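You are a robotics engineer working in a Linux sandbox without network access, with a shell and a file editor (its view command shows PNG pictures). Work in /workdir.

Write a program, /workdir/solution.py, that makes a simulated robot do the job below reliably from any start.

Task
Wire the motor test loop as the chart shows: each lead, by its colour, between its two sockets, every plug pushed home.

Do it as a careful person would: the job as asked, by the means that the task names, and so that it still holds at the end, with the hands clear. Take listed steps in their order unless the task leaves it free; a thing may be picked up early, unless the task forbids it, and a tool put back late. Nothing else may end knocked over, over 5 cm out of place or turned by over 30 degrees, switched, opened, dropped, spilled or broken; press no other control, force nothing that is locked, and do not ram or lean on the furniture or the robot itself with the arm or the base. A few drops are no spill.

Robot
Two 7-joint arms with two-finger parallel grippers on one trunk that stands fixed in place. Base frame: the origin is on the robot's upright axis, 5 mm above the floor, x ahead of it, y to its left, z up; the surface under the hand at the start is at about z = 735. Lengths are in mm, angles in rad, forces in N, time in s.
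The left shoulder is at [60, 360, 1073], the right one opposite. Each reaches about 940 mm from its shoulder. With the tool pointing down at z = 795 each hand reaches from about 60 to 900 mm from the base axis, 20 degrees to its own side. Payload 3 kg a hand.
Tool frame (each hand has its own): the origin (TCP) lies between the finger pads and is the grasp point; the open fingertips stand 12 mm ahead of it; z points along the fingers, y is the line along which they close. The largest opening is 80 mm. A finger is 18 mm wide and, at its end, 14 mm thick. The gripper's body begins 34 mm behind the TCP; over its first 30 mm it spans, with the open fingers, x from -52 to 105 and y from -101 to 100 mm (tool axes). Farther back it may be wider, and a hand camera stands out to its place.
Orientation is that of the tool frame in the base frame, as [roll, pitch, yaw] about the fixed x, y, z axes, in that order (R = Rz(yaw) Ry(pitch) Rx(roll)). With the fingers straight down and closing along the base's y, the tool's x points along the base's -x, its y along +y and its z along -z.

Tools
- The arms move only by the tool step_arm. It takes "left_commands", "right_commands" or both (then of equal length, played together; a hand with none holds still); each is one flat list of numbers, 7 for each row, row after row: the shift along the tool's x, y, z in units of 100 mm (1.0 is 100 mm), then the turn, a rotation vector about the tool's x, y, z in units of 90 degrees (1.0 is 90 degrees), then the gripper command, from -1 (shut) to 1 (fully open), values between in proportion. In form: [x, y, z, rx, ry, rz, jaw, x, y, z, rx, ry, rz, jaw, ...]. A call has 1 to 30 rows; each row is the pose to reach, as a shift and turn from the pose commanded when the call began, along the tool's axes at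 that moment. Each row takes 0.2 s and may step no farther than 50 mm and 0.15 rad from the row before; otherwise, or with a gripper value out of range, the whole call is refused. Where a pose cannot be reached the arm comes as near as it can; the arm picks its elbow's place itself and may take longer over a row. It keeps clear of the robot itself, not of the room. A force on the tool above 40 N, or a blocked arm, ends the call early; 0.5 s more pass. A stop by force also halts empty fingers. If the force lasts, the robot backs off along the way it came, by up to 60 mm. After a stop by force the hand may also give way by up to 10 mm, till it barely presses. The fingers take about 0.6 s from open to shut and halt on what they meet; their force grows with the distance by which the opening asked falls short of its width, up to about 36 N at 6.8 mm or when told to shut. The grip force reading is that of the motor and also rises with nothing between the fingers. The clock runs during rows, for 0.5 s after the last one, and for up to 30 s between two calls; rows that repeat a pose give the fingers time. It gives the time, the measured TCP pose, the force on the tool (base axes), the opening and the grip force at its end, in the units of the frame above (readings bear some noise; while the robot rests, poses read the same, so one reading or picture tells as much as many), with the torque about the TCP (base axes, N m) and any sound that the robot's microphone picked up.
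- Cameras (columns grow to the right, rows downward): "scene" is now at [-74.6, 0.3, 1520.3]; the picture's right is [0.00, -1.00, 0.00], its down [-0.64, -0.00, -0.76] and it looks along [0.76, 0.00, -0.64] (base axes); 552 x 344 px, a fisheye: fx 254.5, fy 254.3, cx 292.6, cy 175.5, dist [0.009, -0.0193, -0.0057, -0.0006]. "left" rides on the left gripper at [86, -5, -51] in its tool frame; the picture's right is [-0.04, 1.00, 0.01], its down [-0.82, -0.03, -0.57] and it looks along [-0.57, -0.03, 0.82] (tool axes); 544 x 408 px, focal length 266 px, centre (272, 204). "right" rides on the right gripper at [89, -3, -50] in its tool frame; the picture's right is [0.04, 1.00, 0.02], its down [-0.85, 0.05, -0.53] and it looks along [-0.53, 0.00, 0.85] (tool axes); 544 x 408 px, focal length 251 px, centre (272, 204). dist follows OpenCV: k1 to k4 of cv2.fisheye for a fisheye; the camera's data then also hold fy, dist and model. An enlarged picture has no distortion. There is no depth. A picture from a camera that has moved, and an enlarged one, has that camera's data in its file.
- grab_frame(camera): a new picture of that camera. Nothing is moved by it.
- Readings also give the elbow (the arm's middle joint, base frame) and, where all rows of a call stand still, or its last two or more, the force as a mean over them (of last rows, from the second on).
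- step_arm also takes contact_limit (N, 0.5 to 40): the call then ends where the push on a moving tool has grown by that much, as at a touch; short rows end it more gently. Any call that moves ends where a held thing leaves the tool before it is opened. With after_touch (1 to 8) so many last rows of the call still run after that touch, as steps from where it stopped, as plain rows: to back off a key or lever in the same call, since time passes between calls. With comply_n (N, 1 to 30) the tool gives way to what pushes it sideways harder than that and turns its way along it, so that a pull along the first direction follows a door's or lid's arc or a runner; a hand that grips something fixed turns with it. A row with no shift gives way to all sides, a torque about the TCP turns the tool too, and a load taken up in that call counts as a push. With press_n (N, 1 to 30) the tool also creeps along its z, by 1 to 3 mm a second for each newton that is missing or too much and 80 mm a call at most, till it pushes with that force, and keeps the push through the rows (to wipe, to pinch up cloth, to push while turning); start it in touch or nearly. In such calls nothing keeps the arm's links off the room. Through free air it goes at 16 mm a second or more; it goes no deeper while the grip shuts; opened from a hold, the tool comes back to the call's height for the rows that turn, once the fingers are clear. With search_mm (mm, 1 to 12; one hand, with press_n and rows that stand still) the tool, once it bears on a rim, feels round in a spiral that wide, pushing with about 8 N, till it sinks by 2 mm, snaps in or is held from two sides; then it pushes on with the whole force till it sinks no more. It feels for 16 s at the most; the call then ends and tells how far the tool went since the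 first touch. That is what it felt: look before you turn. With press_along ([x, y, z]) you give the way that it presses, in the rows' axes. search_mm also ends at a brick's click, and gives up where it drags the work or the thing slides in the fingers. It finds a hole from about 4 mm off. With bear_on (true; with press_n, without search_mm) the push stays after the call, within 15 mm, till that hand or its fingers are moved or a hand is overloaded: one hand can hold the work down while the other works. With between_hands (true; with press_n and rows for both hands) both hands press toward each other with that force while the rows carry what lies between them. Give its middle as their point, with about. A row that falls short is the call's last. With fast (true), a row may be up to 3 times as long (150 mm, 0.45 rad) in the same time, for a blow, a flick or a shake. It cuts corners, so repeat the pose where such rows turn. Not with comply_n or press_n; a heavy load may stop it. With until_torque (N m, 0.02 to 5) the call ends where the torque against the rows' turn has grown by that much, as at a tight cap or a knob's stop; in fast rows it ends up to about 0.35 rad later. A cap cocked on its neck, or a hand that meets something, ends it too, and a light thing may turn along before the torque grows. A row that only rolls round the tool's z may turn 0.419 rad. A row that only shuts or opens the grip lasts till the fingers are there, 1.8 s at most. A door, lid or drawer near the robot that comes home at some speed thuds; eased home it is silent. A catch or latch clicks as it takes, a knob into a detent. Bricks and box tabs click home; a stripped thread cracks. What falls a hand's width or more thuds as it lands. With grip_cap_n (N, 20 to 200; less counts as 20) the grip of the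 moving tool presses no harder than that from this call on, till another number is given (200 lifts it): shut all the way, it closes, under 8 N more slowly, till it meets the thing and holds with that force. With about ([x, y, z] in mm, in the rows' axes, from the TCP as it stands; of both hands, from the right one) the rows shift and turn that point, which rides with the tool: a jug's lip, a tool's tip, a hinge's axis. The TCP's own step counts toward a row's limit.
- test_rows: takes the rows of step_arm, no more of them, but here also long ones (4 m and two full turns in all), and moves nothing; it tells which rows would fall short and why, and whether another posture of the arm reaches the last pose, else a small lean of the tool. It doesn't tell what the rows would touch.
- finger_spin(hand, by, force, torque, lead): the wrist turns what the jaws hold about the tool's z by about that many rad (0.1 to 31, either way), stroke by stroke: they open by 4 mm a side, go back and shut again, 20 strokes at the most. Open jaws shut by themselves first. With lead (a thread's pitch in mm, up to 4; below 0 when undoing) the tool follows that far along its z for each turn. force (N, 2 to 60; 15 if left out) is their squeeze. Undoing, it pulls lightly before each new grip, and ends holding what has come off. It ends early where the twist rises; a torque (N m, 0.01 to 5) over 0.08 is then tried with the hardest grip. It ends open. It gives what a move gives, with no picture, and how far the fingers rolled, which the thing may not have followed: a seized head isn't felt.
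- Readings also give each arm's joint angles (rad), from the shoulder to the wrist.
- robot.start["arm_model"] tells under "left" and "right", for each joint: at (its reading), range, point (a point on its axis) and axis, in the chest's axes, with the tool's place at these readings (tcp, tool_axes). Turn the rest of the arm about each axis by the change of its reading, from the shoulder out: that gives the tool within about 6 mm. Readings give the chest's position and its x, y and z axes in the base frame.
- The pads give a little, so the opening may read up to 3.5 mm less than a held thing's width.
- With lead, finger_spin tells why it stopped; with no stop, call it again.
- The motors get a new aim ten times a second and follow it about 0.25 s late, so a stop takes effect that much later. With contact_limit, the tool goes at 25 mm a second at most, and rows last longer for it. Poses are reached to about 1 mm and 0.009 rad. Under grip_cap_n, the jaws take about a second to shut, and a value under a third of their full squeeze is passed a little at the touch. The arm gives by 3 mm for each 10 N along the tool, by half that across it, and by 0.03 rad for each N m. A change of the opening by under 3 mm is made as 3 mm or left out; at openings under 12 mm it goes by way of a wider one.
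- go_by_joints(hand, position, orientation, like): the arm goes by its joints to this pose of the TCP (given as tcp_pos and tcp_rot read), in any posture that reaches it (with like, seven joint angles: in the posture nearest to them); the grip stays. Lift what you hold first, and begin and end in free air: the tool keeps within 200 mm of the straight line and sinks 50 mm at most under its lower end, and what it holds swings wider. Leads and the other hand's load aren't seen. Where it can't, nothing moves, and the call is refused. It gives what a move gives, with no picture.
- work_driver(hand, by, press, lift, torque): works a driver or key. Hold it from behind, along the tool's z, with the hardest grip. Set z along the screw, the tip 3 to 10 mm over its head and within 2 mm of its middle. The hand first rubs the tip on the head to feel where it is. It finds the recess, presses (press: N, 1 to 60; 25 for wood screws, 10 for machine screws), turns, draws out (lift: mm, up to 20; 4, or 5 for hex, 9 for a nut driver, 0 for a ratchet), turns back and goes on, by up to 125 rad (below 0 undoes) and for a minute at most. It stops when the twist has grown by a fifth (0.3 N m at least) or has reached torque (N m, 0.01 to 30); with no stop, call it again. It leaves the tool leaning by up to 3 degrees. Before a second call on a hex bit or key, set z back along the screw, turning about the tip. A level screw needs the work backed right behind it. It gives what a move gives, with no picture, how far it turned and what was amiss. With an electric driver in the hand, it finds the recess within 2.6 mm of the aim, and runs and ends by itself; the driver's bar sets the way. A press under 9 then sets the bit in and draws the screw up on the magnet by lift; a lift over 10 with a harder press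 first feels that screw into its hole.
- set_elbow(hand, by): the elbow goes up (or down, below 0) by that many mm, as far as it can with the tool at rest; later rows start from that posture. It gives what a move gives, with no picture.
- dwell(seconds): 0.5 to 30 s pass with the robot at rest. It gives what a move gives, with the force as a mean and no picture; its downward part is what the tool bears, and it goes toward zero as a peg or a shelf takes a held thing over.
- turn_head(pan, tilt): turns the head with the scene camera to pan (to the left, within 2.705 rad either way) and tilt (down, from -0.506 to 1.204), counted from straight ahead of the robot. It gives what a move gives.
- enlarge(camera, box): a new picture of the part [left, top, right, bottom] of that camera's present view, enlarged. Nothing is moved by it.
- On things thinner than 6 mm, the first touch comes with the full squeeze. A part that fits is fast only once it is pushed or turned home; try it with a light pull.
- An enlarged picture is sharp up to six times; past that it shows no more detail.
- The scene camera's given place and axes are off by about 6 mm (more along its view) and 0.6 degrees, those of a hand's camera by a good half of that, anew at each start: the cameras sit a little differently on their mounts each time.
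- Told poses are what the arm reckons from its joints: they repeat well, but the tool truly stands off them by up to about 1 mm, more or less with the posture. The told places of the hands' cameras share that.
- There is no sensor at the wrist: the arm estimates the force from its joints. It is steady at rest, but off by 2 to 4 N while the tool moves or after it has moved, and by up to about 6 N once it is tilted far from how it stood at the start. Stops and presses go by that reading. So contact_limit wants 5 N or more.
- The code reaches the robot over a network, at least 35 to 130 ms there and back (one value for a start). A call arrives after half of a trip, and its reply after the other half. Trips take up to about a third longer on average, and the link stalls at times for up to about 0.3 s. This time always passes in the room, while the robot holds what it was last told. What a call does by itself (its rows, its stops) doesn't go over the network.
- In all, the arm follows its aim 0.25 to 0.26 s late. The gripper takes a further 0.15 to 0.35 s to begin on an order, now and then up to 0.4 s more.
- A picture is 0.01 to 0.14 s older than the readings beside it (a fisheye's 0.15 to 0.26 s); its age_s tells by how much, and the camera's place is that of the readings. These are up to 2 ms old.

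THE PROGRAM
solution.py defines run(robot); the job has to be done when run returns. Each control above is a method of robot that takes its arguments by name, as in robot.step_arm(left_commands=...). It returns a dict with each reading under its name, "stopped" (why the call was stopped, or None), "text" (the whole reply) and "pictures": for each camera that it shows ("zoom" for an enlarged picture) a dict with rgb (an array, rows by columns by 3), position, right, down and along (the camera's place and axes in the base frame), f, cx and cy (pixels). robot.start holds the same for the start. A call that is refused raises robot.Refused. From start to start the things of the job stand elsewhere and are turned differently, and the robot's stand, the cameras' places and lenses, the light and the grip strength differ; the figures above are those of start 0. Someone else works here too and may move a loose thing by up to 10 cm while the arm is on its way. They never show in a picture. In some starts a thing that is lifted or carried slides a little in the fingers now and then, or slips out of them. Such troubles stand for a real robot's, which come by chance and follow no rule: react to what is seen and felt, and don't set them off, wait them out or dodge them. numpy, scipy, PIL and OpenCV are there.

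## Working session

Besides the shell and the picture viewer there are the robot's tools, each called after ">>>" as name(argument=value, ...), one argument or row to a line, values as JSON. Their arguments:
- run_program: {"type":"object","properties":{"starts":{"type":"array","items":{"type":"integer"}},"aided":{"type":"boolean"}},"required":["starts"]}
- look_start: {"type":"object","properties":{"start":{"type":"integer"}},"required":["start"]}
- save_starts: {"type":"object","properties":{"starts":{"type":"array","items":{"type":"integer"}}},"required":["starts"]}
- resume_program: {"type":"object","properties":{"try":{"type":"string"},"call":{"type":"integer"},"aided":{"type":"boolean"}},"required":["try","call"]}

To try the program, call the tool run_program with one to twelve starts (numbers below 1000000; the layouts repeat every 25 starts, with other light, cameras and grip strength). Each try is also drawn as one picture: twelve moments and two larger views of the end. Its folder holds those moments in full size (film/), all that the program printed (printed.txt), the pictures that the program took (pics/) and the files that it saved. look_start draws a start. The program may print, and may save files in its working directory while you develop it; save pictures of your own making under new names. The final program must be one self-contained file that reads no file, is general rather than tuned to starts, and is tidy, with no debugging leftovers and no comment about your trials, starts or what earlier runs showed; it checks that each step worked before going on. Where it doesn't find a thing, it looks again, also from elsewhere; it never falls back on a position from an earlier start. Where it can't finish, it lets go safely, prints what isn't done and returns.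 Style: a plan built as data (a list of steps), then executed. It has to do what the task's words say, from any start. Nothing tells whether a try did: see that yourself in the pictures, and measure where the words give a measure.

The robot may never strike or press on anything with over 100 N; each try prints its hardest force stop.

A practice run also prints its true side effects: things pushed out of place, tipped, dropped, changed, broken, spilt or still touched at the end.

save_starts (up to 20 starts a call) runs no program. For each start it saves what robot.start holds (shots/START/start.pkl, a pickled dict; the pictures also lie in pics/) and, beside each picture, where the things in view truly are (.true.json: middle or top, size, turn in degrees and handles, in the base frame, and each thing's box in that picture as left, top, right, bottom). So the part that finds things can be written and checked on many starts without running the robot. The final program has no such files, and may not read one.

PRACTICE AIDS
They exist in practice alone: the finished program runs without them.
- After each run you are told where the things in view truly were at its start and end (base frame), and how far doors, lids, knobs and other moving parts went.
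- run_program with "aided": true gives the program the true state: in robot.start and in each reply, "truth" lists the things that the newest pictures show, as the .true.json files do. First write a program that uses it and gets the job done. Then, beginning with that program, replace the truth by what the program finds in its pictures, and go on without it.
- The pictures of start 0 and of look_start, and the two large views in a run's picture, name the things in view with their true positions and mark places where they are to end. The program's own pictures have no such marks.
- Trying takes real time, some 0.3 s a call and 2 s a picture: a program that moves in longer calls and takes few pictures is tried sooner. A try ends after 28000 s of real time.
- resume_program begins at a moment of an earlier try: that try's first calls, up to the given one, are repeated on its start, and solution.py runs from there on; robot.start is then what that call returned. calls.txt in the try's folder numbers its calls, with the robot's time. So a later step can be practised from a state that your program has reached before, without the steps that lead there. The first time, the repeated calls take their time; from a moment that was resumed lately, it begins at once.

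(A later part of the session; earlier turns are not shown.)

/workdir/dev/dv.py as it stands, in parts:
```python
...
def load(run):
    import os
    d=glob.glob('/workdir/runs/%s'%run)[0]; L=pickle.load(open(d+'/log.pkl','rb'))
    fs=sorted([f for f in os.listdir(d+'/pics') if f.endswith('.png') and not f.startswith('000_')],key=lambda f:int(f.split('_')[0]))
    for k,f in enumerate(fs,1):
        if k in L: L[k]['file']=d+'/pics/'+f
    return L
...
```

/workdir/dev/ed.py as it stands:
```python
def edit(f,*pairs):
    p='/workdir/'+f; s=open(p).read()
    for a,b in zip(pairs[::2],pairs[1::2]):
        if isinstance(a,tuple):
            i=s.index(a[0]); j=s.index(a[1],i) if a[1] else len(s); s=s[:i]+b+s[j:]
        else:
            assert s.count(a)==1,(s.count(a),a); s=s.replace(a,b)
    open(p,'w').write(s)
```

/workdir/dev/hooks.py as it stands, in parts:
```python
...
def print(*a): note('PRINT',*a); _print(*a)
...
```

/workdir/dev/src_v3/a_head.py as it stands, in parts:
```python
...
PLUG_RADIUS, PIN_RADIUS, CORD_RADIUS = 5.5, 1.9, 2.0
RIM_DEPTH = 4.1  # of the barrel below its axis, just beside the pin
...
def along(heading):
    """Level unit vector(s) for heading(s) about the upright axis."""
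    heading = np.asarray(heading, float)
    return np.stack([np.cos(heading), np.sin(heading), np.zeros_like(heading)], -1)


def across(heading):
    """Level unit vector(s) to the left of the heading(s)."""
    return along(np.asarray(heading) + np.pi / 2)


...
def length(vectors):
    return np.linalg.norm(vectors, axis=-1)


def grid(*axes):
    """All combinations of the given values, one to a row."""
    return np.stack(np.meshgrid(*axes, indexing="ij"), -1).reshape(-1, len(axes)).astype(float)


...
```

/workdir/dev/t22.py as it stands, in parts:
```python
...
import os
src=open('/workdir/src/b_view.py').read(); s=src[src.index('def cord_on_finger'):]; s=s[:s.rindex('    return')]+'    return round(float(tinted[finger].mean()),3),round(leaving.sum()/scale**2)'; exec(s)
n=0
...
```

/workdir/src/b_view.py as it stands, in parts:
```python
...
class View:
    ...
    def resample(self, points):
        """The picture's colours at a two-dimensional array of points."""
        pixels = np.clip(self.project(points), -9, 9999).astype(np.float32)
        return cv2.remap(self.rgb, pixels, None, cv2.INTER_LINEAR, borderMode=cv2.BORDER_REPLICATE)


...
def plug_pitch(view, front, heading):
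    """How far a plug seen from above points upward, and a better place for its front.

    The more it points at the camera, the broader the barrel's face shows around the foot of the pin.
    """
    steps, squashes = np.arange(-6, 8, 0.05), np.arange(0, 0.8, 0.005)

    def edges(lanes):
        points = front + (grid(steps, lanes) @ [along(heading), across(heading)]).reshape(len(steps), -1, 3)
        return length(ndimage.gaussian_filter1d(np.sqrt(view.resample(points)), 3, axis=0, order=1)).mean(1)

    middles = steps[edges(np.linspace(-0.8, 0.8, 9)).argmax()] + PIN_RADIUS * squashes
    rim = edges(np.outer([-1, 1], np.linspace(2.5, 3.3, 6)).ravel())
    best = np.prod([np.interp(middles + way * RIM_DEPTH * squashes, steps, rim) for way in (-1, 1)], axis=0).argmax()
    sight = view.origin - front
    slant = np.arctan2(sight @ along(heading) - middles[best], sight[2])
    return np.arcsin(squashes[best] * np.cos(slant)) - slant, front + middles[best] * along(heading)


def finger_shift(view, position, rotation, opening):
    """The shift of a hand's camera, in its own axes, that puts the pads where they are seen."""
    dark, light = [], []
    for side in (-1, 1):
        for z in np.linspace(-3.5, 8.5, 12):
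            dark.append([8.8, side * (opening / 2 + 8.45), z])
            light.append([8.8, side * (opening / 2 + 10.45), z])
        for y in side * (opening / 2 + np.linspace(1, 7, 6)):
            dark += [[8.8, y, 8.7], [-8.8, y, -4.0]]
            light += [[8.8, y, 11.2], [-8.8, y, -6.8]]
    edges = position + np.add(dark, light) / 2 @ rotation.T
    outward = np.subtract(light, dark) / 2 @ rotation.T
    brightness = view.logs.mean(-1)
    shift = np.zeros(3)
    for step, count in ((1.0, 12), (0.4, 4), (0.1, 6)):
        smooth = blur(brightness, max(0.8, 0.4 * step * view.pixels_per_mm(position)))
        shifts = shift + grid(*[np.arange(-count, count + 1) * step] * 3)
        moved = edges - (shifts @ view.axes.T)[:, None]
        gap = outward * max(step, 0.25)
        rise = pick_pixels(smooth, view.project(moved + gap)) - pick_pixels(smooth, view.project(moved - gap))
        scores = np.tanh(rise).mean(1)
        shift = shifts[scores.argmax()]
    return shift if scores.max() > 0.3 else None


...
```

```bash
cd /workdir && sed -n 331,600p src/f_job.py
```

```text
        least, most = (6.5, 11.5) if grasp.on_barrel else (0.6, 8.0)
        if not least < grasp.arm.opening < most:
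            raise Setback(f"the fingers do not hold it (they are {grasp.arm.opening} mm apart)")

    def lay_down(self, arm, pose):
        arm.try_move(pose.shifted(20 * UP), step=14)
        arm.try_move(pose.shifted(2 * UP), step=2.5, contact_limit=SNAG_FORCE)
        self.release(arm)

    def rake(self, arm, end):
        arm.try_move(arm.aim.at_z(end.position[2] + 0.5), step=1)
        arm.try_move(end.shifted(0.5 * UP), step=5, contact_limit=SNAG_FORCE + 3)
        arm.move(arm.aim.shifted(5 * self.inward + UP), arm.aim.shifted(5 * self.inward + 30 * UP), step=6)

    def release(self, arm):
        """As a cord may spring up between the fingers, it is let go from some height, and the hand opens wide."""
        holds_cord = 0.6 < arm.opening < 6.5
        if not holds_cord:
            arm.set_opening(20)
        low, high = arm.aim.shifted((30 if holds_cord else 12) * UP), arm.aim.shifted(45 * UP)
        arm.try_move(low, step=6)
        arm.set_opening(next((width for width in (75, 55, 35) if arm.passes(self.skyline, [low, high], width)), 20))
        arm.try_move(high, step=7)

    def shake_off(self, arm, colour):
        """Raise a hand that has let go; a finger on which the cord hangs is lowered and slipped out sideways."""
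        table_z = self.bench.table_z
        for _ in range(4):
            sides = {-1, 1} if arm.position[2] < table_z + 100 else set()
            for height in (100, CLEAR_HEIGHT):
                if sides:
                    arm.try_move(arm.aim.at_z(table_z + height), step=25)
                    sides &= arm.hooked_fingers(colour)
            if not sides:
                return
            for side, back in itertools.product(sides, (0, 25, 50, 75, 100)):
                low = arm.aim.at_z(table_z + finger_drop(arm.aim.tilt) + 6).shifted(-back * self.inward)
                way = [low.at_z(table_z + CLEAR_HEIGHT), low, low.shifted(45 * side * low.axes[:, 1])]
                if arm.passes(self.skyline, way, 75):
                    arm.try_move(*way, step=10, opening=75, contact_limit=SNAG_FORCE)
                    break

    def give_up(self, transfer):
        """Put a lead that is still in the hand down on a free spot."""
        grasp, arm = transfer.grasp, transfer.grasp.arm
        if arm.is_shut and transfer.socket in self.seated:
            self.leave_plug(arm)
        if arm.is_shut and arm.opening > 0.6 and arm.position[2] > grasp.pose.position[2] + 8:
            laying = transfer.planner.laying(grasp, arm.aim)
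            if laying and arm.can_follow(laying.way) and arm.try_move(*laying.way[:-1], contact_limit=SNAG_FORCE):
                self.lay_down(arm, laying.way[-1])
        self.let_go(arm)

    def let_go(self, arm):
        """Lower whatever a shut hand may still hold to the table, clear of the boxes, and open it."""
        if not arm.is_shut:
            return
        down = arm.aim.at_z(self.bench.table_z + finger_drop(arm.aim.tilt))
        if arm.position[2] > down.position[2] + 8:
            for _ in range(12):
                if self.bench.local(down.position)[0] < -110 and arm.passes(self.skyline, [down]):
                    break
                down = down.shifted(-15 * self.inward)
            arm.try_move(down.at_z(arm.aim.position[2]), down.shifted(14 * UP), contact_limit=SNAG_FORCE)
        self.release(arm)

    # Plugging in

    def plug_in(self, hold, lead, number):
        """Push the plug in the hand home."""
        arm = hold.arm
        standoff, socket = arm.aim, self.sight_socket(arm, number)
        for aims in AIMS:
            sighting = self.sight_plug(hold)
            if not sighting or not sits_within(arm.tilt, sighting[1], 14, 19):
                raise Setback("the plug does not sit well in the fingers")
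            home, pitch = self.levelled(arm, standoff, socket, *sighting)
            arm.move(home.shifted(-(PIN + 22) * self.inward), step=15)
            arm.move(home.shifted(-(PIN + 12) * self.inward), step=2.5)
            if self.insert(arm, home, pitch, aims):
                seat = lead.seated[number] = Seat(arm)
                seat.snapped = self.push(arm, socket)
                self.leave_plug(arm)
                return
            arm.move(standoff, step=15)
        raise Setback("the plug does not go in")

    @staticmethod
    def sight_plug(hold):
        """Where the held plug's front is, in the tool's axes, and the hand's tilt at which it is level; else None."""
        arm = hold.arm
        taken, ahead = arm.to_base(hold.front), along(arm.heading)
        view = arm.look(taken - 10 * ahead, 2.5)
        seen = fit_plug(view, hold.colour, taken + 2 * ahead, arm.heading, NOSE_OUTLINE, 7.5)
        if seen is None:
            return None
        pitch, seen = plug_pitch(view, seen, arm.heading)

        # The sight line is followed to the height that the front had as the plug lay on the table.
        turned, shift = arm.tilt - hold.tilt, (seen - taken) @ ahead
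        slope = np.sin(pitch - turned)
        rise = max(GRIP_BEHIND * slope, -0.7, PIN_RADIUS - PLUG_RADIUS - (PIN - 1) * slope)
        rise += shift * np.tan(turned) - 0.2 * (shift + 1)
        return arm.to_tool(view.on_plane(view.project(seen), seen + rise * UP)), arm.tilt - pitch

    def levelled(self, arm, pose, socket, front, level_tilt):
        """The pose that brings a plug home as level as the box allows, and how far the plug still points upward."""
        for tilt in min(level_tilt, PLUG_TILTS[1]) + np.radians(np.arange(25)):
            home = Pose(socket - tool_axes(pose.heading, tilt) @ front, pose.heading, tilt)
            if tilt >= PLUG_TILTS[0] or self.has_room(arm, home):
                break
        return home, tilt - level_tilt

    def has_room(self, arm, pose):
        """Whether the hand, but for its fingers, is clear of the boxes."""
        body = arm.shape()[arm.shape()[:, 2] < -30]
        return self.skyline.clears(pose.position + body @ pose.axes.T)

    def sight_socket(self, arm, number):
        """A socket's place, bettered by a look from where the hand is."""
        socket = self.sockets_for[arm][number]
        view = arm.look(socket, 2.5)
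        seen = find_socket(view, socket, self.bench.heading, number % 2, 6)
        if seen is None:
            return socket
        ray = view.rays(view.project(seen))
        return view.origin + ray * ((socket - view.origin) @ ray)

    def insert(self, arm, home, pitch, aims):
        """Feel the pin into its hole; tells whether it only needs pushing now, else it ends clear of the box.

        A plug that is not level binds; the hand then goes up or down, which turns it in the fingers.
        """
        def depth():
            return (arm.position - home.position) @ self.inward + face

        face = PIN  # how far short of home the hand is when the pin meets the box
        level_z = home.position[2] + GRIP_BEHIND * np.sin(pitch)
        for offset in aims:
            aim = home.shifted(offset @ self.bench.axes[1:] - PIN * np.sin(pitch) * UP)
            arm.take_measured_as_aim()
            arm.move(aim.shifted(-(face + 4) * self.inward), step=2.5)
            arm.take_measured_as_aim()
            arm.try_move(aim, step=1.2, contact_limit=TOUCH_FORCE)
            if depth() < GUIDED_DEPTH:
                arm.press(self.inward, ENTRY_FORCE, 8, comply_n=SIDE_FORCE)
            if depth() < CAUGHT_DEPTH:
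                face -= depth()
            for z in level_z + np.array([0, 0, 0, -3, -3, 3, 3, 3]):
                rise = np.clip(z - arm.position[2], -2.5, 2.5)
                if CAUGHT_DEPTH <= depth() < GUIDED_DEPTH and abs(rise) > 0.7:
                    arm.press(self.inward, ENTRY_FORCE, 8, arm.aim.shifted(rise * UP))
            if depth() >= GUIDED_DEPTH:
                return True
            arm.move(arm.aim.shifted(-(depth() + 6) * self.inward), step=2.5)
        return False

    def push(self, arm, socket):
        """Push the held plug, then ease off lest the hand jump as it opens; tells whether it snapped in."""
        for force, lean in PUSHES:
            pose = arm.aim.leaned(lean, socket)
            arm.press(self.inward, force, 14, pose if self.has_room(arm, pose) else None, comply_n=SIDE_FORCE)
            if arm.last_heard("snap", "pop") == "snap":
                break
        arm.press(self.inward, REST_FORCE, 8, comply_n=SIDE_FORCE)
        return arm.last_heard("snap", "pop") == "snap"

    def leave_plug(self, arm):
        arm.set_opening(19)
        arm.move(arm.aim.shifted(22 * UP - 6 * self.inward), step=8)

    def seat_pose(self, arm, number, back, height, tilt):
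        """A pose facing a socket, back from it and above it."""
        return self.facing_boxes(arm, self.sockets_for[arm][number] - back * self.inward + height * UP, tilt)

    def seat_gap(self, arm, colour, number):
        """How far a plug of this colour is seen to stand out of a socket; None if there is none."""
        socket = self.sockets_for[arm][number]
        for back in (60, 85):
            self.reach(arm, self.seat_pose(arm, number, back, 55, LOOK_TILT), 40)
            view = arm.look(socket - 20 * self.inward, 3)
            front = fit_plug(view, colour, socket - 5 * self.inward, self.bench.heading, TAIL_OUTLINE, 9)
            if front is not None:
                return (socket - front) @ self.inward
        return None

    def check_seat(self, lead, number):
        """Look at a socket that should have the lead's plug, and push that again if it may not be home."""
        seat = lead.seated[number]
        gap = self.seat_gap(seat.arm, lead.colour, number)
        if gap is None:
            seat.snapped = seat.snapped and not seat.is_doubted and not self.has_stray_plug(lead)
        elif gap > LARGEST_GAP or seat.is_doubted or not seat.snapped:
            self.push_again(seat, number, max(gap, 0))
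        seat.is_doubted = False
        if not seat.snapped:
            print(f"{lead.colour} lead: a plug is not in its socket; trying again")
            del lead.seated[number]

    def has_stray_plug(self, lead):
        """Whether more of a lead's plugs lie on the table than it has open sockets."""
        return len(self.survey().plugs(lead.colour)) > len(lead.open_sockets)

    def push_again(self, seat, number, gap):
        """Push a plug in a socket from behind its barrel; one that has never snapped in is taken out."""
        arm, tilt = seat.arm, PLUG_TILTS[0]
        pose = self.seat_pose(arm, number, gap + BARREL + CONE + 3, finger_drop(tilt) - PLUG_RADIUS - 3, tilt)
        arm.move(pose.shifted(25 * UP), opening=20)
        arm.try_move(pose, step=3, contact_limit=TOUCH_FORCE)
        arm.sounds.clear()
        arm.set_opening(0)
        seat.snapped = arm.opening > 2.5 and (self.push(arm, self.sockets_for[arm][number]) or seat.snapped)
        if seat.snapped:
            self.leave_plug(arm)
        else:
            arm.try_move(arm.aim.shifted(-30 * self.inward), step=2)
            self.let_go(arm)

    def inspect(self):
        """Look again at every plug that has been put in."""
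        for arm, number, lead in itertools.product(self.arms, range(2 * BOXES), self.leads):
            if number in lead.seated and lead.seated[number].arm is arm:
                self.park(but=arm)
                self.check_seat(lead, number)


@dataclass(frozen=True)
class Step:
    title: str
    action: object


PREPARATION = [
    Step("clear the view", Job.park),
    Step("find the boxes", Job.find_boxes),
    Step("read the chart", Job.read_chart),
    Step("measure the sockets", Job.measure_sockets),
    Step("feel for the table", Job.feel_table),
]
CLOSING = [Step("take the hands away", Job.park)]
WIRING_ROUNDS = 5


def wiring_plan(job):
    """One step for each socket that still lacks its plug, and a check of them all."""
    steps = [Step("plug in an end", Job.seat_next_plug) for lead in job.leads for _ in lead.open_sockets]
    return steps + [Step("check the plugs", Job.inspect)]


def execute(job, plan):
    """Take the steps in their order, up to the first that fails; tells whether all worked."""
    for step in plan:
        try:
            step.action(job)
        except (Setback, job.robot.Refused) as trouble:
            print(f"Could not {step.title}: {trouble}")
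            for arm in job.arms:
                job.let_go(arm)
            return False
    return True


def run(robot):
    job = Job(robot)
    if execute(job, PREPARATION):
        for _ in range(WIRING_ROUNDS):
            if job.unconnected and job.transfers_left:
                execute(job, wiring_plan(job))
    execute(job, CLOSING)
    print(f"Not done: the {', '.join(job.unconnected)} lead(s)." if job.unconnected else "All leads are connected.")
```

```bash
cd /workdir && python3 dev/t25.py "[dict(free=.03),dict(free=.05,w=1.5),dict(free=.1,w=1.5),dict(free=.05,w=2),dict(free=.02,w=1.5),dict(free=.05,sm=2),dict(free=.05,sm=4),dict(free=.05,near=.25)]"; grep -n "PLUG_TILTS =" -B3 -A12 src/e_plan.py
```

```text
[0, -21, -23, -21, -20, -6, -6, -6, -5, -2, -17, -5] [  0 -28 -39 -24 -26 -23 -23  -8 -23 -14 -18  -9]
{'free': 0.03} bad 4 mean 0.1 sd 1.0 [(91, 'bla', -12, 41), (131, 'gre', -17, -10), (105, 'yel', 0, -6), (107, 'yel', 24, 7)] hidden [0, 0, 0, 0, 0, 0, 0, 0, 0, 0, 0, 0]
{'free': 0.05, 'w': 1.5} bad 4 mean 0.0 sd 1.0 [(91, 'bla', -12, 28), (131, 'gre', -17, -10), (105, 'yel', 0, -6), (107, 'yel', 24, 7)] hidden [0, 0, 0, 0, 0, 0, 0, 0, 0, 0, 0, 0]
{'free': 0.1, 'w': 1.5} bad 7 mean 0.0 sd 1.0 [(99, 'yel', -14, -5), (91, 'bla', -12, 28), (64, 'bla', 0, -4), (54, 'bla', 0, -5), (131, 'gre', -17, -10), (105, 'yel', 0, -6), (107, 'yel', 24, 7)] hidden [0, 0, 0, 0, 0, 0, 0, 0, 0, 0, 0, 0]
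{'free': 0.05, 'w': 2} bad 6 mean 0.0 sd 1.0 [(39, 'gre', 29, 4), (99, 'yel', -14, -5), (91, 'bla', -12, 28), (131, 'gre', -17, -10), (105, 'yel', 0, -6), (107, 'yel', 24, 7)] hidden [0, 0, 0, 0, 0, 0, 0, 0, 0, 0, 0, 0]
{'free': 0.02, 'w': 1.5} bad 4 mean 0.1 sd 1.0 [(91, 'bla', -12, 41), (131, 'gre', -17, -10), (105, 'yel', 0, -6), (107, 'yel', 24, 7)] hidden [0, 0, 0, 0, 0, 0, 0, 0, 0, 0, 0, 0]
{'free': 0.05, 'sm': 2} bad 4 mean 0.1 sd 1.0 [(91, 'bla', -12, 43), (131, 'gre', -17, -10), (105, 'yel', 0, -22), (107, 'yel', 24, 7)] hidden [0, 0, 0, 0, 0, 0, 0, 0, 0, 0, 0, 0]
{'free': 0.05, 'sm': 4} bad 8 mean 0.0 sd 1.0 [(113, 'blu', 0, -5), (91, 'bla', -12, 41), (33, 'bla', 0, 6), (64, 'bla', 0, -4), (54, 'bla', 0, -5), (131, 'gre', -17, -10), (105, 'yel', 0, -6), (107, 'yel', 24, 7)] hidden [0, 0, 0, 0, 0, 0, 0, 0, 0, 0, 0, 0]
{'free': 0.05, 'near': 0.25} bad 8 mean -0.0 sd 0.9 [(113, 'blu', 0, -5), (91, 'bla', -12, 41), (33, 'bla', 0, -5), (64, 'bla', 0, -4), (54, 'bla', 0, -5), (131, 'gre', -17, -10), (105, 'yel', 0, -22), (107, 'yel', 24, 6)] hidden [0, 0, 0, 0, 0, 0, 0, 0, 0, 0, 0, 0]
1-# ---------------------------------------------------------------- choosing what to do with a lead
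2-
3:PLUG_TILTS = np.radians([30, 44])  # tilts at which a hand can push a plug home without meeting a box
4-GRIP_BEHIND = 19.0  # from the barrel's front to the middle of the grip
5-STANDOFF = 75.0  # how far short of home the hand stops to look at socket and plug
6-USABLE_LENGTH = 440.0  # from a seated plug's tail to the front of the other plug
7-HANG_HEIGHT, TOUCHDOWN_HEIGHT = 545.0, 500.0  # of a hand from which a whole lead hangs
8-OVERHANG = 62.0  # how far beside the fingers a cord hangs down
9-CARRY_HEIGHT, CLEAR_HEIGHT = 62.0, 150.0  # of the TCP: above the leads, and above everything
10-RELAY_COST, RAKE_COST = 3.0, 7.5  # against 0 for taking a free plug straight to its socket
11-
12-
13-@dataclass(frozen=True)
14-class Grasp:
15-    arm: Arm
```

```bash
cd /workdir && python3 - <<'E'
exec(open('dev/ed.py').read())
edit('src/b_view.py',("    steps, squashes = np.arange(-6, 8, 0.05)","def finger_shift"),'''    steps = np.arange(-6, 8, 0.05)
    middles, squashes = grid(np.arange(-3, 4, 0.05), np.arange(0, 0.9, 0.005)).T

    def edge(lanes, ahead):
        points = front + (grid(steps, lanes) @ [along(heading), across(heading)]).reshape(len(steps), -1, 3)
        change = ndimage.gaussian_filter1d(np.sqrt(view.resample(points)), 3, axis=0, order=1)
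        return np.interp(middles + ahead * squashes, steps, length(change).mean(1))

    pin, beside = np.linspace(-0.8, 0.8, 9), np.outer([-1, 1], np.linspace(2.5, 3.3, 6)).ravel()
    scores = edge(pin, -PIN_RADIUS) ** 1.5 * edge(beside, -RIM_DEPTH) * edge(beside, RIM_DEPTH)
    best = (scores / (edge(beside, 0) + 0.05)).argmax()
    sight = view.origin - front
    slant = np.arctan2(sight @ along(heading) - middles[best], sight[2])
    return np.arcsin(squashes[best] * np.cos(slant)) - slant, front + middles[best] * along(heading)


''')
E
dev/build.sh && cp /tmp/strips.pkl /tmp/strips_old.pkl && python3 dev/t24.py | tail -5 && python3 - <<'E'
import pickle,numpy as np
A=pickle.load(open('/tmp/strips.pkl','rb'))
e=np.array([d['old']-d['pitch'] for d in A]); vis=np.array([d['pitch']>-np.degrees(np.arctan2(*d['sight'])) for d in A])
bad=vis&(abs(e)>4); print(len(A),bad.sum(),e[vis&~bad].mean(),e[vis&~bad].std(),[(A[i]['r'],A[i]['k'],A[i]['c'],A[i]['pitch'],round(e[i])) for i in np.flatnonzero(bad)])
E
```

```text
1974 solution.py
542
542 4 0.042511987998113114 0.9782137875414711 [('036_start50', 91, 'black', -12, 30), ('039_start64', 131, 'green', -17, -11), ('039_start65', 105, 'yellow', 0, -6), ('039_start65', 107, 'yellow', 24, 7)]
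```

```bash
cd /workdir && cat src/e_plan.py
```

```text
# ---------------------------------------------------------------- choosing what to do with a lead

PLUG_TILTS = np.radians([30, 44])  # tilts at which a hand can push a plug home without meeting a box
GRIP_BEHIND = 19.0  # from the barrel's front to the middle of the grip
STANDOFF = 75.0  # how far short of home the hand stops to look at socket and plug
USABLE_LENGTH = 440.0  # from a seated plug's tail to the front of the other plug
HANG_HEIGHT, TOUCHDOWN_HEIGHT = 545.0, 500.0  # of a hand from which a whole lead hangs
OVERHANG = 62.0  # how far beside the fingers a cord hangs down
CARRY_HEIGHT, CLEAR_HEIGHT = 62.0, 150.0  # of the TCP: above the leads, and above everything
RELAY_COST, RAKE_COST = 3.0, 7.5  # against 0 for taking a free plug straight to its socket


@dataclass(frozen=True)
class Grasp:
    arm: Arm
    pose: Pose  # with the fingers on the table
    opening: float  # 0 for shut fingers that rake the lead along
    point: np.ndarray  # on the lead
    lead_heading: float  # of the lead there, towards the plug's pin
    to_front: float  # along the lead from there to the barrel's front
    cost: float

    @property
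    def is_rake(self):
        return self.opening == 0

    @property
    def on_barrel(self):
        return self.to_front < BARREL

    @property
    def flip(self):
        """0 if the plug is on the camera's side of the hand, else half a turn."""
        return np.pi * (np.cos(self.pose.heading - self.lead_heading) < 0)

    @property
    def can_plug(self):
        return self.on_barrel and not self.flip and self.pose.tilt >= PLUG_TILTS[0]


@dataclass(frozen=True)
class Transfer:
    """Take a lead along a way: to a socket, or to a place where it is better to take."""
    planner: object
    grasp: Grasp
    way: list
    cost: float
    socket: int = None


@dataclass
class Seat:
    """What is known of a plug that an arm has put into a socket."""
    arm: Arm
    snapped: bool = False
    is_doubted: bool = False  # since some plug was heard to come loose


@dataclass
class Lead:
    colour: str
    sockets: list
    seated: dict = field(default_factory=dict)  # socket -> Seat
    setbacks: list = field(default_factory=list)  # grasps that came to nothing
    moved_last: bool = False
    tries: int = 0  # since a plug last went home

    @property
    def open_sockets(self):
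        return [socket for socket in self.sockets if socket not in self.seated]

    @property
    def is_connected(self):
        return not self.open_sockets and all(seat.snapped and not seat.is_doubted for seat in self.seated.values())


def low_stretch(tilt, height):
    """From where to where, ahead of the TCP, fingertips on the table are lower than height."""
    slope, way = np.tan(np.abs(tilt)) + 1e-6, np.where(tilt < 0, -1, 1)
    edge = FINGER_TIP * np.sin(tilt) - way * FINGER_HALF_WIDTH * np.cos(tilt)
    return edge - way * height * slope, edge + way * np.minimum(height / slope, 2 * FINGER_HALF_WIDTH * np.cos(tilt))


def cheapest(things):
    return sorted(things, key=lambda thing: thing.cost)


class Planner:
    """Finds the transfers that would bring one lead on, and what they cost."""

    def __init__(self, survey, skyline, arms, lead):
        self.survey, self.skyline, self.arms, self.lead = survey, skyline, arms, lead
        self.bench = bench = survey.bench
        self.inward = along(bench.heading)
        self.anchor = bench.sockets[min(lead.seated)] - 45 * self.inward if lead.seated else None
        self.plugs = survey.plugs(lead.colour)[:len(lead.open_sockets)]
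        self.foreign = survey.clearances(lead.colour)[1]
        self.edge = survey.distances_to(~survey.on_table)

    def offers(self):
        """Pairs of a rank and a transfer, the lowest rank first; None stands for "nothing lower follows".

        A lead that has been begun goes first, then those that lie close along the boxes.
        """
        depth = max((-self.bench.local(plug.behind(GRIP_BEHIND))[0] for plug in self.plugs), default=0)
        begun = self.lead.seated or self.lead.moved_last
        delay = (-6 if begun else np.clip(depth - 40, 0, 130) / 6 + depth / 100) + self.lead.tries ** 2 / 3

        def ranked(least, find):
            yield delay + least, None
            yield from ((delay + transfer.cost, transfer) for transfer in cheapest(find()))

        kinds = (0, self.direct_transfers), (RELAY_COST, self.relays), (RAKE_COST, self.rakes)
        return heapq.merge(*(ranked(*kind) for kind in kinds), key=lambda offer: offer[0])

    def direct_transfers(self):
        return [t for plug in self.plugs for t in self.pluggings(self.barrel_grasps(self.survey, self.arms, plug))]

    def relays(self):
        found = [self.barrel_grasps(self.survey, self.arms, plug) for plug in self.plugs]
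        found += [self.cord_grasps(self.survey, self.arms, cord) for cord in self.loose_ends()]
        return [transfer for grasps in found for transfer in self.layings(grasps)]

    def revised(self, transfer, table):
        """What the same hand could do in place of a transfer, going by the map of a closer look."""
        grasp, colour, arms = transfer.grasp, self.lead.colour, [transfer.grasp.arm]
        plugs = sorted(table.plugs(colour), key=lambda plug: length(plug.behind(grasp.to_front) - grasp.point) - 100 * plug.score)
        grasps = self.barrel_grasps(table, arms, plugs[0]) if plugs else []
        direct = self.pluggings(grasps)
        if any(transfer.cost < RELAY_COST for transfer in direct):
            return cheapest(direct)
        if grasp.on_barrel:
            by_cord = self.cord_grasps(table, arms, table.cord(colour, plugs[0].front)) if plugs else []
            return cheapest(direct + self.layings(grasps) + self.layings(by_cord))
        cord = table.cord(colour, grasp.point)
        turns = wrap(2 * (cord.headings - grasp.lead_heading)) / 2
        cord = Cord(cord.points, grasp.lead_heading + turns,
                    grasp.to_front - (cord.points - grasp.point) @ along(grasp.lead_heading))
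        near = (length(cord.points - grasp.point) < 30) & (np.abs(turns) < 0.8)
        return cheapest(self.layings(self.cord_grasps(table, arms, cord.where(near))))

    def loose_ends(self):
        """The cord, once from each loose end. Where no plug is seen, the end is where the cord is lost."""
        survey, colour = self.survey, self.lead.colour
        ends = [survey.cord(colour, plug.front) for plug in self.plugs]
        points = survey.trace(colour)[0]
        if len(points) and len(ends) < len(self.lead.open_sockets):
            known = ends[0] if ends else survey.cord(colour, np.median(points, axis=0) if self.anchor is None else self.anchor)
            while len(ends) < len(self.lead.open_sockets):
                known = survey.cord(colour, known.points[known.distances.argmax()])
                ends.append(replace(known, distances=known.distances + 15))
        return ends

    # Taking hold

    def grasps(self, table, arms, cord, radius, styles):
        """The grasps that are free and in reach, the best first.

        Each style (turn of the hand from the lead, tilt, opening, cost) is tried at each point.
        """
        place, style = grid(range(len(cord.points)), range(len(styles))).astype(int).T
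        points, headings, to_front = cord.points[place], cord.headings[place], cord.distances[place]
        turn, tilt, opening, cost = np.asarray(styles)[style].T
        ahead, aside = along(headings + turn), across(headings + turn)
        positions = self.bench.at_height(points - ahead * np.mean(low_stretch(tilt, radius), axis=0)[:, None],
                                         finger_drop(tilt)[:, None])
        stations = np.linspace(*low_stretch(tilt, radius / 2 + 4), 4).T

        def room(distances, offsets):
            offsets = np.hstack([offsets, -offsets])
            spots = (positions[:, None, None] + ahead[:, None, None] * stations[:, :, None, None]
                     + aside[:, None, None] * offsets[:, None, :, None])
            return table.at(distances, spots).min((1, 2))

        own, foreign = table.clearances(self.lead.colour)
        under = opening[:, None] / 2 + np.linspace(0, FINGER_THICKNESS, 4)
        spare = room(foreign, np.hstack([under, opening[:, None] / 2 * np.linspace(0.1, 0.85, 4)]))
        astride = room(own, under + (3 if radius > CORD_RADIUS else 0))
        cost = cost + np.maximum(8 - spare, 0) ** 2 / 12 + np.maximum(3 - astride, 0) * 0.6
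        cost += np.maximum(to_front - 60, 0) / 70 + self.penalty(points, tilt)
        found = []
        for arm, width in itertools.product(arms, np.unique(opening)):
            wrist = arm.wrist_heading(headings + turn, positions)
            strain = arm.strain(positions, wrist, tilt)
            good = np.flatnonzero((opening == width) & (strain < 1) & (spare > 1) & (astride > 0.8))
            hands = positions[good, None] + arm.shape(width) @ tool_axes(wrist[good], tilt[good]).transpose(0, 2, 1)
            found += [Grasp(arm, Pose(positions[i], wrist[i], tilt[i]), width, points[i], headings[i],
                            to_front[i], cost[i] + strain[i]) for i in good[self.skyline.clears(hands)]]
        return cheapest(found)

    def penalty(self, points, tilt):
        """The added cost of trying again what has failed before."""
        return sum((length(points - failed.point) < 18) * (0.8 + 0.8 * (tilt == failed.pose.tilt))
                   for failed in self.lead.setbacks)

    def barrel_grasps(self, table, arms, plug):
        """A barrel that the shutting fingers have to turn also moves on, so it is taken nearer its front."""
        leans = [(0, PLUG_TILTS[0], 0), (0, PLUG_TILTS[1], 0.6), (0, 0, 0), (np.pi, 0, 0), (np.pi, PLUG_TILTS[0], 0.3)]
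        axis = plug.behind(np.linspace(0, BARREL + CONE, 9)[:, None])
        propped = 1.5 * (table.at(table.clearances(plug.colour)[1], axis).min() < 3)
        found = []
        for skew, opening, more in ((0, 22, 0), (0, 19, 0.4), (0, 16, 1.0), (20, 28, 0.6), (38, 40, 1.6), (52, 56, 2.8)):
            styles = [(flip + way * np.radians(skew), tilt, opening, cost + more + propped)
                      for flip, tilt, cost in leans for way in {1, 1 - 2 * (skew > 0)}]
            to_front = GRIP_BEHIND - skew / 10
            barrel = Cord(plug.behind(to_front)[None], np.array([plug.heading]), np.array([to_front]))
            found += self.grasps(table, arms, barrel, PLUG_RADIUS, styles)
        return cheapest(found)

    def cord_grasps(self, table, arms, cord):
        """Beside the boxes the hand only fits at a slant to the cord, which turns as the fingers shut."""
        styles = [(flip + way * np.radians(skew), np.radians(tilt), opening, (skew / 45) ** 2 + abs(tilt) / 40)
                  for flip in (0, np.pi) for tilt in (0, -15, 15, 30, 44)
                  for skew, opening in ((0, 15), (25, 25), (45, 38), (58, 52), (68, 72)) for way in {1, 1 - 2 * (skew > 0)}]
        cord = cord.where((cord.distances > BARREL + CONE + 16) & (cord.distances < 270))
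        grasps = self.grasps(table, arms, cord, CORD_RADIUS, styles) if len(cord.points) else []
        return [grasp for grasp in grasps if grasp.to_front > BARREL + CONE + 4 + grasp.opening / 2]

    def rakes(self):
        """Transfers that draw the cord away from the boxes with the shut fingertips."""
        bench, survey, found = self.bench, self.survey, []
        lanes = np.linspace(-30, 30, 11)
        runs = np.arange(0, 66, 5.0)
        for cord in self.loose_ends():
            cord = cord.where((bench.local(cord.points)[:, 0] > -90) & (cord.distances > 45) & (cord.distances < 270)
                              & (np.abs(np.sin(cord.headings - bench.heading)) > 0.75))
            for point, heading, distance in zip(cord.points, cord.headings, cord.distances):
                swept = grid(runs, lanes, [0])
                swept[:, 0] = np.abs(swept[:, 1]) * 0.4 - swept[:, 0]
                free = np.minimum.accumulate(survey.at(self.foreign, point + swept @ bench.axes).reshape(len(runs), -1).min(1))
                run = max(runs[free > 16].max(initial=0), 25)
                spare = survey.at(self.foreign, point + grid([4, 10, 16], [-14, 0, 14], [0]) @ bench.axes).min()
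                slant = 14 * abs(np.tan(heading - bench.heading + np.pi / 2))
                cost = RAKE_COST + distance / 120 + max(16 - free[5], 0) / 6 + (65 - run) / 30 + 3 * (spare < 2)
                for arm, tilt, gap in itertools.product(self.arms, PLUG_TILTS, (9, 5, 2)):
                    position = bench.at_height(point + (gap + slant - low_stretch(tilt, 0)[0]) * self.inward, finger_drop(tilt))
                    pose = Pose(position, arm.wrist_heading(bench.heading, position), tilt)
                    strain = arm.strain(position, pose.heading, tilt)
                    if strain < 1 and self.skyline.clears(position + arm.shape(0) @ pose.axes.T):
                        grasp = Grasp(arm, pose, 0, point, heading, distance,
                                      cost + strain + tilt / 2 + (9 - gap) ** 2 / 30 + self.penalty(point, tilt))
                        found.append(Transfer(self, grasp, [pose.shifted(-(run + gap) * self.inward)], grasp.cost))
        return cheapest(found)[:3]

    # Going to a socket

    def home_pose(self, arm, socket, tilt):
        """About where the hand is when its plug is home, or None if it cannot get there."""
        position = self.bench.sockets[socket] - GRIP_BEHIND * self.inward + (finger_drop(tilt) - PLUG_RADIUS) * UP
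        pose = Pose(position, arm.wrist_heading(self.bench.heading, position), tilt)
        return pose if arm.strain(position, pose.heading, tilt) < 1 else None

    def pluggings(self, grasps):
        """Transfers that take a plug to a socket, for the best grasp of each arm and tilt.

        The first plug of a lead is lifted till the lead hangs free, and the other one is landed on a free spot.
        """
        best, found = {}, []
        for grasp in grasps:
            if grasp.can_plug:
                best.setdefault((grasp.arm, grasp.pose.tilt), grasp)
        for grasp, socket in itertools.product(best.values(), self.lead.open_sockets):
            arm, home = grasp.arm, self.home_pose(grasp.arm, socket, grasp.pose.tilt)
            if home is None:
                continue
            cost = grasp.cost + arm.strain(home.position, home.heading, home.tilt)
            last = [home.shifted(-STANDOFF * self.inward + 15 * UP)]
            rest = [other for other in self.lead.open_sockets if other != socket]
            if rest:
                more, poses = self.landing(grasp, home, rest[0])
                cost, last = cost + more, poses + last
            else:
                cost += 4 * (abs(home.heading - grasp.pose.heading) > 3.6)
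            if np.isfinite(cost):
                found.append(Transfer(self, grasp, self.carrying(arm, grasp.pose, last), cost, socket))
        return found

    def carrying(self, arm, start, last):
        """The way from start through the last poses, over the lowest safe height."""
        z = max(self.bench.table_z + CARRY_HEIGHT, start.position[2])
        while not arm.passes(self.skyline, [start.at_z(z), last[0].at_z(max(z, last[0].position[2]))]):
            z += 12
        return [start.at_z(z), last[0].at_z(max(z, last[0].position[2])), *last]

    # Putting a plug down

    def spot_costs(self, points, headings, sockets, scatter):
        """The cost of leaving a plug, give or take scatter, at each point with each heading."""
        bench, survey = self.bench, self.survey
        cost = np.full(len(points), np.inf)
        for taker, socket, tilt in itertools.product(self.arms, sockets, PLUG_TILTS):
            if self.home_pose(taker, socket, tilt):
                positions, tilts = bench.at_height(points, finger_drop(tilt)), np.full(len(points), tilt)
                wrist = taker.wrist_heading(headings, positions)
                strain = np.max([taker.strain(positions, wrist + play, tilts) for play in (-0.3, 0.3)], axis=0)
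                fits = (strain < 1) & (np.abs(wrist - bench.heading) < np.pi)
                way = length(points - bench.sockets[socket])
                cost = np.minimum(cost, np.where(fits, strain + way / 500 + 2 * (tilt - PLUG_TILTS[0]), np.inf))
        turn = np.minimum(np.abs(wrap(headings - bench.heading)) + 0.4, np.pi / 2)
        cost[-bench.local(points)[:, 0] < np.maximum(102 * np.sin(turn), 50) + scatter] = np.inf
        cost[survey.at(self.edge, points) < 35 + scatter] = np.inf
        cost += np.maximum(110 - survey.at(survey.distances_to(survey.bulky), points), 0) / 40
        patch = grid([-14, 0, 16], [-22, -11, 0, 11, 22])
        patches = points[:, None] + along(headings)[:, None] * patch[:, :1] + across(headings)[:, None] * patch[:, 1:]
        return cost + 4 * np.exp(-survey.at(self.foreign, patches).min(1) / scatter)

    def landing(self, grasp, home, rest):
        """The cost and the poses of hanging the lead free and landing its tail for the socket rest."""
        bench, arm = self.bench, grasp.arm
        spots = grid(np.arange(-215, -60, 10), np.arange(-340, 381, 10), [0])
        points, beside = bench.world(spots), spots[:, 1] - bench.local(home.position)[1]
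        headings = bench.heading + np.arctan2(beside / 2, spots[:, 0] + 300)
        hands = bench.at_height(points + OVERHANG * self.inward, HANG_HEIGHT)
        strain = arm.strain(hands, np.full(len(hands), home.heading), np.full(len(hands), home.tilt))
        cost = self.spot_costs(points, headings, [rest], 25) + np.where(strain < 1, 0.5 * strain, np.inf)
        cost[(np.abs(beside) < 80) | (length(points - home.position) > USABLE_LENGTH - 70)] = np.inf
        cost += 1.5 * (beside * bench.local(bench.sockets[rest] - home.position + bench.origin)[1] < 0)
        best = cost.argmin()
        hang = replace(home, position=hands[best])
        touchdown = hang.at_z(bench.table_z + TOUCHDOWN_HEIGHT)

        # The lead is drawn out along itself, so the hand rises close to where it took hold.
        way = length(hands - grasp.point) + 1000 * (strain > 0.7) + 2 * np.abs(spots[:, 0] + 160)
        top = replace(home, position=hands[(way + 3 * np.maximum(np.abs(spots[:, 1]) - bench.half_length, 0)).argmin()])
        return 0.5 * cost[best], [top, hang, touchdown, touchdown.shifted(-130 * (along(headings[best]) + UP))]

    def laying(self, grasp, start=None):
        """The transfer that lays the grasped end where a hand can take it to its socket; else None."""
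        bench, survey, arm, tilt = self.bench, self.survey, grasp.arm, grasp.pose.tilt
        spots = grid(np.arange(-250, -60, 12), np.arange(-336, 373, 12), np.radians(np.arange(-120, 121, 20)))
        points, headings = bench.world(spots * [1, 1, 0]), bench.heading + spots[:, 2]
        trail = grasp.to_front - GRIP_BEHIND
        cost = self.spot_costs(points, headings, self.lead.open_sockets, 14 + trail / 6)
        points, headings, cost = (values[np.isfinite(cost)] for values in (points, headings, cost))

        # The hand sets the dangling plug on its spot, and lays the cord down as it backs away.
        height = finger_drop(tilt) + 22 + trail
        tops = bench.at_height(points - min(0.8 * trail, OVERHANG) * along(headings), height)
        drops = bench.at_height(points - trail * along(headings), finger_drop(tilt))
        wrist, tilts = arm.wrist_heading(headings + grasp.flip, drops), np.full(len(points), tilt)
        strain = np.maximum(arm.strain(drops, wrist, tilts), arm.strain(tops, wrist, tilts))
        cost += np.where(strain < 1, 0.5 * strain, np.inf) + (wrist - grasp.pose.heading) ** 2 / 8
        cost += length(drops - grasp.point) / 500 + np.maximum(22 - survey.at(self.foreign, drops), 0) / 30
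        cost[survey.at(self.edge, drops) < 25] = np.inf
        if self.anchor is not None:
            taut = np.maximum(length(drops - self.anchor), length(tops - self.anchor)) + grasp.to_front - USABLE_LENGTH
            cost[taut > 0] = np.inf

        # A cord that is left bent or pushed together springs back and takes the plug along.
        before, behind = (survey.cord(self.lead.colour, grasp.point + way * along(grasp.lead_heading)) for way in (15, -20))
        if len(before.points) == len(behind.points) > 0:
            cord = before.where(before.distances >= behind.distances)
            if len(cord.points):
                lie = drops - cord.points[np.abs(cord.distances - 190).argmin()]
                cost += 0.6 * wrap(headings - heading_of(lie)) ** 2 + np.maximum(130 - length(lie), 0) / 60
        for i in np.argsort(cost)[:200]:
            top, goal = Pose(tops[i], wrist[i], tilt), Pose(drops[i], wrist[i], tilt)
            if np.isfinite(cost[i]) and arm.passes(self.skyline, [top, goal]):
                way = self.carrying(arm, start or grasp.pose, [top, goal])
                return Transfer(self, grasp, way, RELAY_COST + grasp.cost + 0.5 * cost[i])
        return None

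    def layings(self, grasps):
        """Transfers that lay the lead down, for the best grasp of each arm and way round."""
        best = {}
        for grasp in grasps:
            if grasp.cost < grasps[0].cost + 2.5:
                best.setdefault((grasp.arm, grasp.flip), grasp)
        return [transfer for transfer in map(self.laying, best.values()) if transfer]
```

```bash
cd /workdir && cat src/d_arm.py
```

```text
# ---------------------------------------------------------------- the robot

FINGER_TIP, FINGER_HALF_WIDTH, FINGER_THICKNESS = 12.0, 9.0, 14.5
PARK_JOINTS = [-0.19, -0.24, 0.0, 2.31, 0.0, 1.07, -1.76]


def tool_axes(heading, tilt):
    """Tool rotation(s) with the camera towards heading and the fingers tilted that way too."""
    level, tilt = along(heading), np.asarray(tilt, float)[..., None]
    x = np.cos(tilt) * level + np.sin(tilt) * UP
    z = np.sin(tilt) * level - np.cos(tilt) * UP
    return np.stack([x, np.cross(z, x), z], -1)


def finger_drop(tilt):
    """How far the lowest edge of the fingers is below the TCP."""
    return FINGER_TIP * np.cos(tilt) + FINGER_HALF_WIDTH * np.abs(np.sin(tilt))


def finger_hulls(opening):
    """Corner points of the two fingers, in the tool's axes."""
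    finger = np.vstack([grid([-9, 9], [0, FINGER_THICKNESS], [FINGER_TIP, -5]), grid([-11, 11], [10, 27], [-24, -35])])
    return [(finger + [0, opening / 2, 0]) * [1, side, 1] for side in (-1, 1)]


@dataclass(frozen=True)
class Pose:
    position: np.ndarray
    heading: float  # not wrapped: it also tells which way round the wrist is turned
    tilt: float

    @property
    def axes(self):
        return tool_axes(self.heading, self.tilt)

    def shifted(self, by):
        return replace(self, position=self.position + by)

    def at_z(self, z):
        return self.shifted((z - self.position[2]) * UP)

    def leaned(self, by, about):
        """The pose after tilting further about a fixed point."""
        pose = replace(self, tilt=self.tilt + by)
        return replace(pose, position=about + pose.axes @ self.axes.T @ (self.position - about))


def interpolate(poses, step, turn=0.13):
    """The poses after the first, with as many between them as the step and the turn call for."""
    path = []
    for a, b in zip(poses, poses[1:]):
        shift, swing, lean = b.position - a.position, b.heading - a.heading, b.tilt - a.tilt
        count = int(max(length(shift) / step, np.hypot(swing, lean) / turn)) + 1
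        path += [Pose(a.position + part * shift, a.heading + part * swing, a.tilt + part * lean)
                 for part in np.arange(1, count + 1) / count]
    return path


def enlarge(robot, camera, size, pixel, zoom, square=False):
    half = (np.full(2, size[0]) if square else np.asarray(size)) / zoom / 2
    middle = np.clip(pixel, half, size - half)
    return robot.enlarge(camera=camera, box=np.r_[middle - half, middle + half].tolist())["pictures"]["zoom"]


class Head:
    """The scene camera, a fisheye of which only enlarged, undistorted parts are used."""

    def __init__(self, robot):
        self.robot = robot
        self.frame = None
        self.shift, self.turn = np.zeros(3), np.zeros(3)

    def aim(self, pan, tilt):
        self.robot.turn_head(pan=float(pan), tilt=float(tilt))
        self.robot.dwell(seconds=0.5)
        self.frame = self.robot.grab_frame(camera="scene")["pictures"]["scene"]

    def look(self, point, zoom):
        frame = View(self.frame, self.shift, self.turn)
        local = (point - frame.origin) @ frame.axes
        radius = max(length(local[:2]), 1e-6)
        angle = np.arctan2(radius, local[2])
        angle *= 1 + sum(k * angle ** (2 * i + 2) for i, k in enumerate(self.frame.get("dist", ())))
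        pixel = frame.centre + frame.focal * angle * local[:2] / radius
        return View(enlarge(self.robot, "scene", frame.size, pixel, zoom, square=True), self.shift, self.turn)

    def register(self, picture, pixels, points):
        """Correct the camera's place so that the points fall on their pixels."""
        def misfit(guess):
            misses = View(picture, guess[:3], guess[3:]).project(points) - pixels
            return np.r_[misses.ravel() / 0.5, guess[:3] / 6, guess[3:] / 0.01]

        fit = optimize.least_squares(misfit, np.zeros(6), x_scale=[6] * 3 + [0.01] * 3, loss="soft_l1").x
        self.shift, self.turn = fit[:3], fit[3:]


class Arm:
    """One arm with its gripper and camera."""

    def __init__(self, robot, name):
        self.robot, self.name = robot, name
        self.side = 1 if name == "left" else -1
        self.reply = robot.start
        self.shoulder = np.add(robot.start["chest position"], robot.start["arm_model"][name]["point"][0])
        self.park_pose = Pose(self.shoulder + [460, self.side * 90, 10], self.side * np.pi / 2, 0.0)
        self.asked_opening = self.opening
        self.sounds = []
        self.take_measured_as_aim()
        frame = View(robot.start["pictures"][name])
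        self.frame = frame
        self.camera_axes = self.axes.T @ frame.axes
        self.camera_place = self.axes.T @ (frame.origin - self.position)
        self.camera_shift = np.zeros(3)

    # Readings

    @property
    def position(self):
        return np.array(self.reply[f"{self.name}_tcp_pos"])

    @property
    def axes(self):
        return Rotation.from_euler("xyz", self.reply[f"{self.name}_tcp_rot"]).as_matrix()

    @property
    def heading(self):
        return float(self.wrist_heading(heading_of(self.axes[:, 1]) + np.pi / 2, self.position))

    @property
    def tilt(self):
        return float(np.arctan2(self.axes[:, 2] @ along(self.heading), -self.axes[2, 2]))

    @property
    def opening(self):
        return self.reply[f"{self.name}_opening"]

    @property
    def is_shut(self):
        return self.asked_opening == 0

    def last_heard(self, *kinds):
        """The latest of these sounds since the arm's sounds were cleared; else None."""
        return next((sound for sound in reversed(self.sounds) if sound in kinds), None)

    def to_base(self, points):
        return self.position + np.asarray(points) @ self.axes.T

    def to_tool(self, points):
        return (np.asarray(points) - self.position) @ self.axes

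    def take_measured_as_aim(self):
        self.aim, self.aim_axes = Pose(self.position, self.heading, self.tilt), self.axes

    # Reach and shape

    def wrist_heading(self, heading, position):
        """The heading, give or take full turns, that is nearest the middle of the wrist's range."""
        middle = heading_of(position - self.shoulder) + self.side * 1.95
        return middle + wrap(heading - middle)

    def strain(self, position, heading, tilt):
        """0 for an easy pose, 1 and more where the arm is too stretched or the wrist too twisted."""
        fingers = tool_axes(heading, tilt)[..., 2]
        span = self.shoulder - (position - 210 * fingers)
        axial = (span * fingers).sum(-1)
        stretch = np.hypot(axial, np.sqrt(np.maximum(length(span) ** 2 - axial ** 2, 0)) - 88)
        twist = np.abs(heading - heading_of(position - self.shoulder) - self.side * 1.95)
        return np.maximum(np.maximum((stretch - 640) / 66, (twist - 2.1) / 0.45), 0)

    def shape(self, opening=24):
        """Points on the outside of the hand, in the tool's axes."""
        width = np.linspace(-102, 102, 17)
        camera = self.camera_place + grid([-16, 0, 16], [-16, 0, 16], [-30, 0]) @ self.camera_axes.T
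        return np.vstack([*finger_hulls(opening), camera, grid([-20, 0, 20], width, [-34]),
                          grid([-26, 26], width, [-65]), grid([-32, 32], width[::2], [-100]),
                          grid([-53], [-18, 0, 18], [-44, -85])])

    def passes(self, skyline, poses, opening=24):
        """Whether the hand, and a plug in it, stay clear of what stands along this way."""
        shape = np.vstack([self.shape(opening), [[28, 0, 30]]])
        path = [poses[0]] + interpolate(poses, 12)
        return skyline.clears(np.vstack([pose.position + shape @ pose.axes.T for pose in path]))

    def can_follow(self, poses):
        rows = self.rows(interpolate([self.aim, *poses], 400, 0.9))
        try:
            return "short" not in self.robot.test_rows(**rows)["text"]
        except self.robot.Refused:
            return False

    # Moves

    def rows(self, poses):
        rows = [np.r_[(pose.position - self.aim.position) @ self.aim_axes / 100,
                      Rotation.from_matrix(self.aim_axes.T @ pose.axes).as_rotvec() / (np.pi / 2),
                      np.clip(self.asked_opening / 40 - 1, -1, 1)] for pose in poses]
        return {f"{self.name}_commands": np.concatenate(rows).tolist()}

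    def send(self, poses, **options):
        """Play one call's rows; tells whether they ran to their end."""
        self.reply = self.robot.step_arm(**self.rows(poses), **options)
        self.sounds += re.findall("[a-z]+", str(self.reply.get("heard", "")))
        whole = not self.reply["stopped"] and "out of reach" not in self.reply["text"]
        if whole and "press_n" not in options:
            self.aim, self.aim_axes = poses[-1], poses[-1].axes
        else:
            self.take_measured_as_aim()
        return whole

    def try_move(self, *poses, step=40, opening=None, **options):
        if opening is not None:
            self.asked_opening = opening
        path = interpolate([self.aim, *poses], step)
        return all(self.send(path[i:i + 22], **options) for i in range(0, len(path), 22))

    def move(self, *poses, **options):
        if not self.try_move(*poses, **options):
            raise Setback(f"the {self.name} arm did not get there ({self.reply['stopped'] or 'out of reach'})")

    def set_opening(self, opening):
        self.try_move(self.aim, opening=opening)

    def press(self, direction, force, rows, to=None, **options):
        """Push along a direction for some rows, in the first of which the hand may go to another pose."""
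        poses = interpolate([self.aim, to or self.aim], 0.5)
        poses += poses[-1:] * (rows - len(poses))
        self.send(poses, press_n=force, press_along=(direction @ self.aim_axes).tolist(), **options)

    def park(self, clear_z):
        """Go up to clear_z, then out of the scene camera's way, and into the usual posture."""
        if self.aim is self.park_pose:
            return
        for _ in range(3):
            if (self.try_move(self.aim.at_z(max(clear_z, self.aim.position[2])))
                    and self.try_move(self.park_pose, step=48)):
                break
        else:
            if self.position[2] < clear_z - 30:
                raise Setback(f"the {self.name} arm cannot get clear")
        try:
            self.reply = self.robot.go_by_joints(
                hand=self.name, position=self.park_pose.position.tolist(), like=PARK_JOINTS,
                orientation=Rotation.from_matrix(self.park_pose.axes).as_euler("xyz").tolist())
        except self.robot.Refused:
            pass
        self.take_measured_as_aim()
        if length(self.position - self.park_pose.position) < 3:
            self.aim, self.aim_axes = self.park_pose, self.park_pose.axes

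    # Camera

    def look(self, point=None, zoom=1):
        if point is None:
            return View(self.robot.grab_frame(camera=self.name)["pictures"][self.name], self.camera_shift)
        local = (self.to_tool(point) - self.camera_place) @ self.camera_axes - self.camera_shift
        pixel = self.frame.centre + self.frame.focal * local[:2] / local[2]
        return View(enlarge(self.robot, self.name, self.frame.size, pixel, zoom), self.camera_shift)

    def hooked_fingers(self, colour):
        """The fingers, by the sign of their y, on which a cord of this colour is seen to hang."""
        view, pad = self.look(), [0, self.opening / 2, 0]
        return {side for side in (-1, 1)
                if cord_on_finger(view, colour, lambda points: self.to_base((points + pad) * [1, side, 1]))}

    def calibrate_camera(self):
        """Correct the camera's place by where it sees the fingers; tells whether that worked."""
        view = View(self.look(self.to_base([5, 0, 3]), 2.1).picture)
        shift = finger_shift(view, self.position, self.axes, self.opening)
        if shift is not None:
            self.camera_shift = shift
        return shift is not None
```

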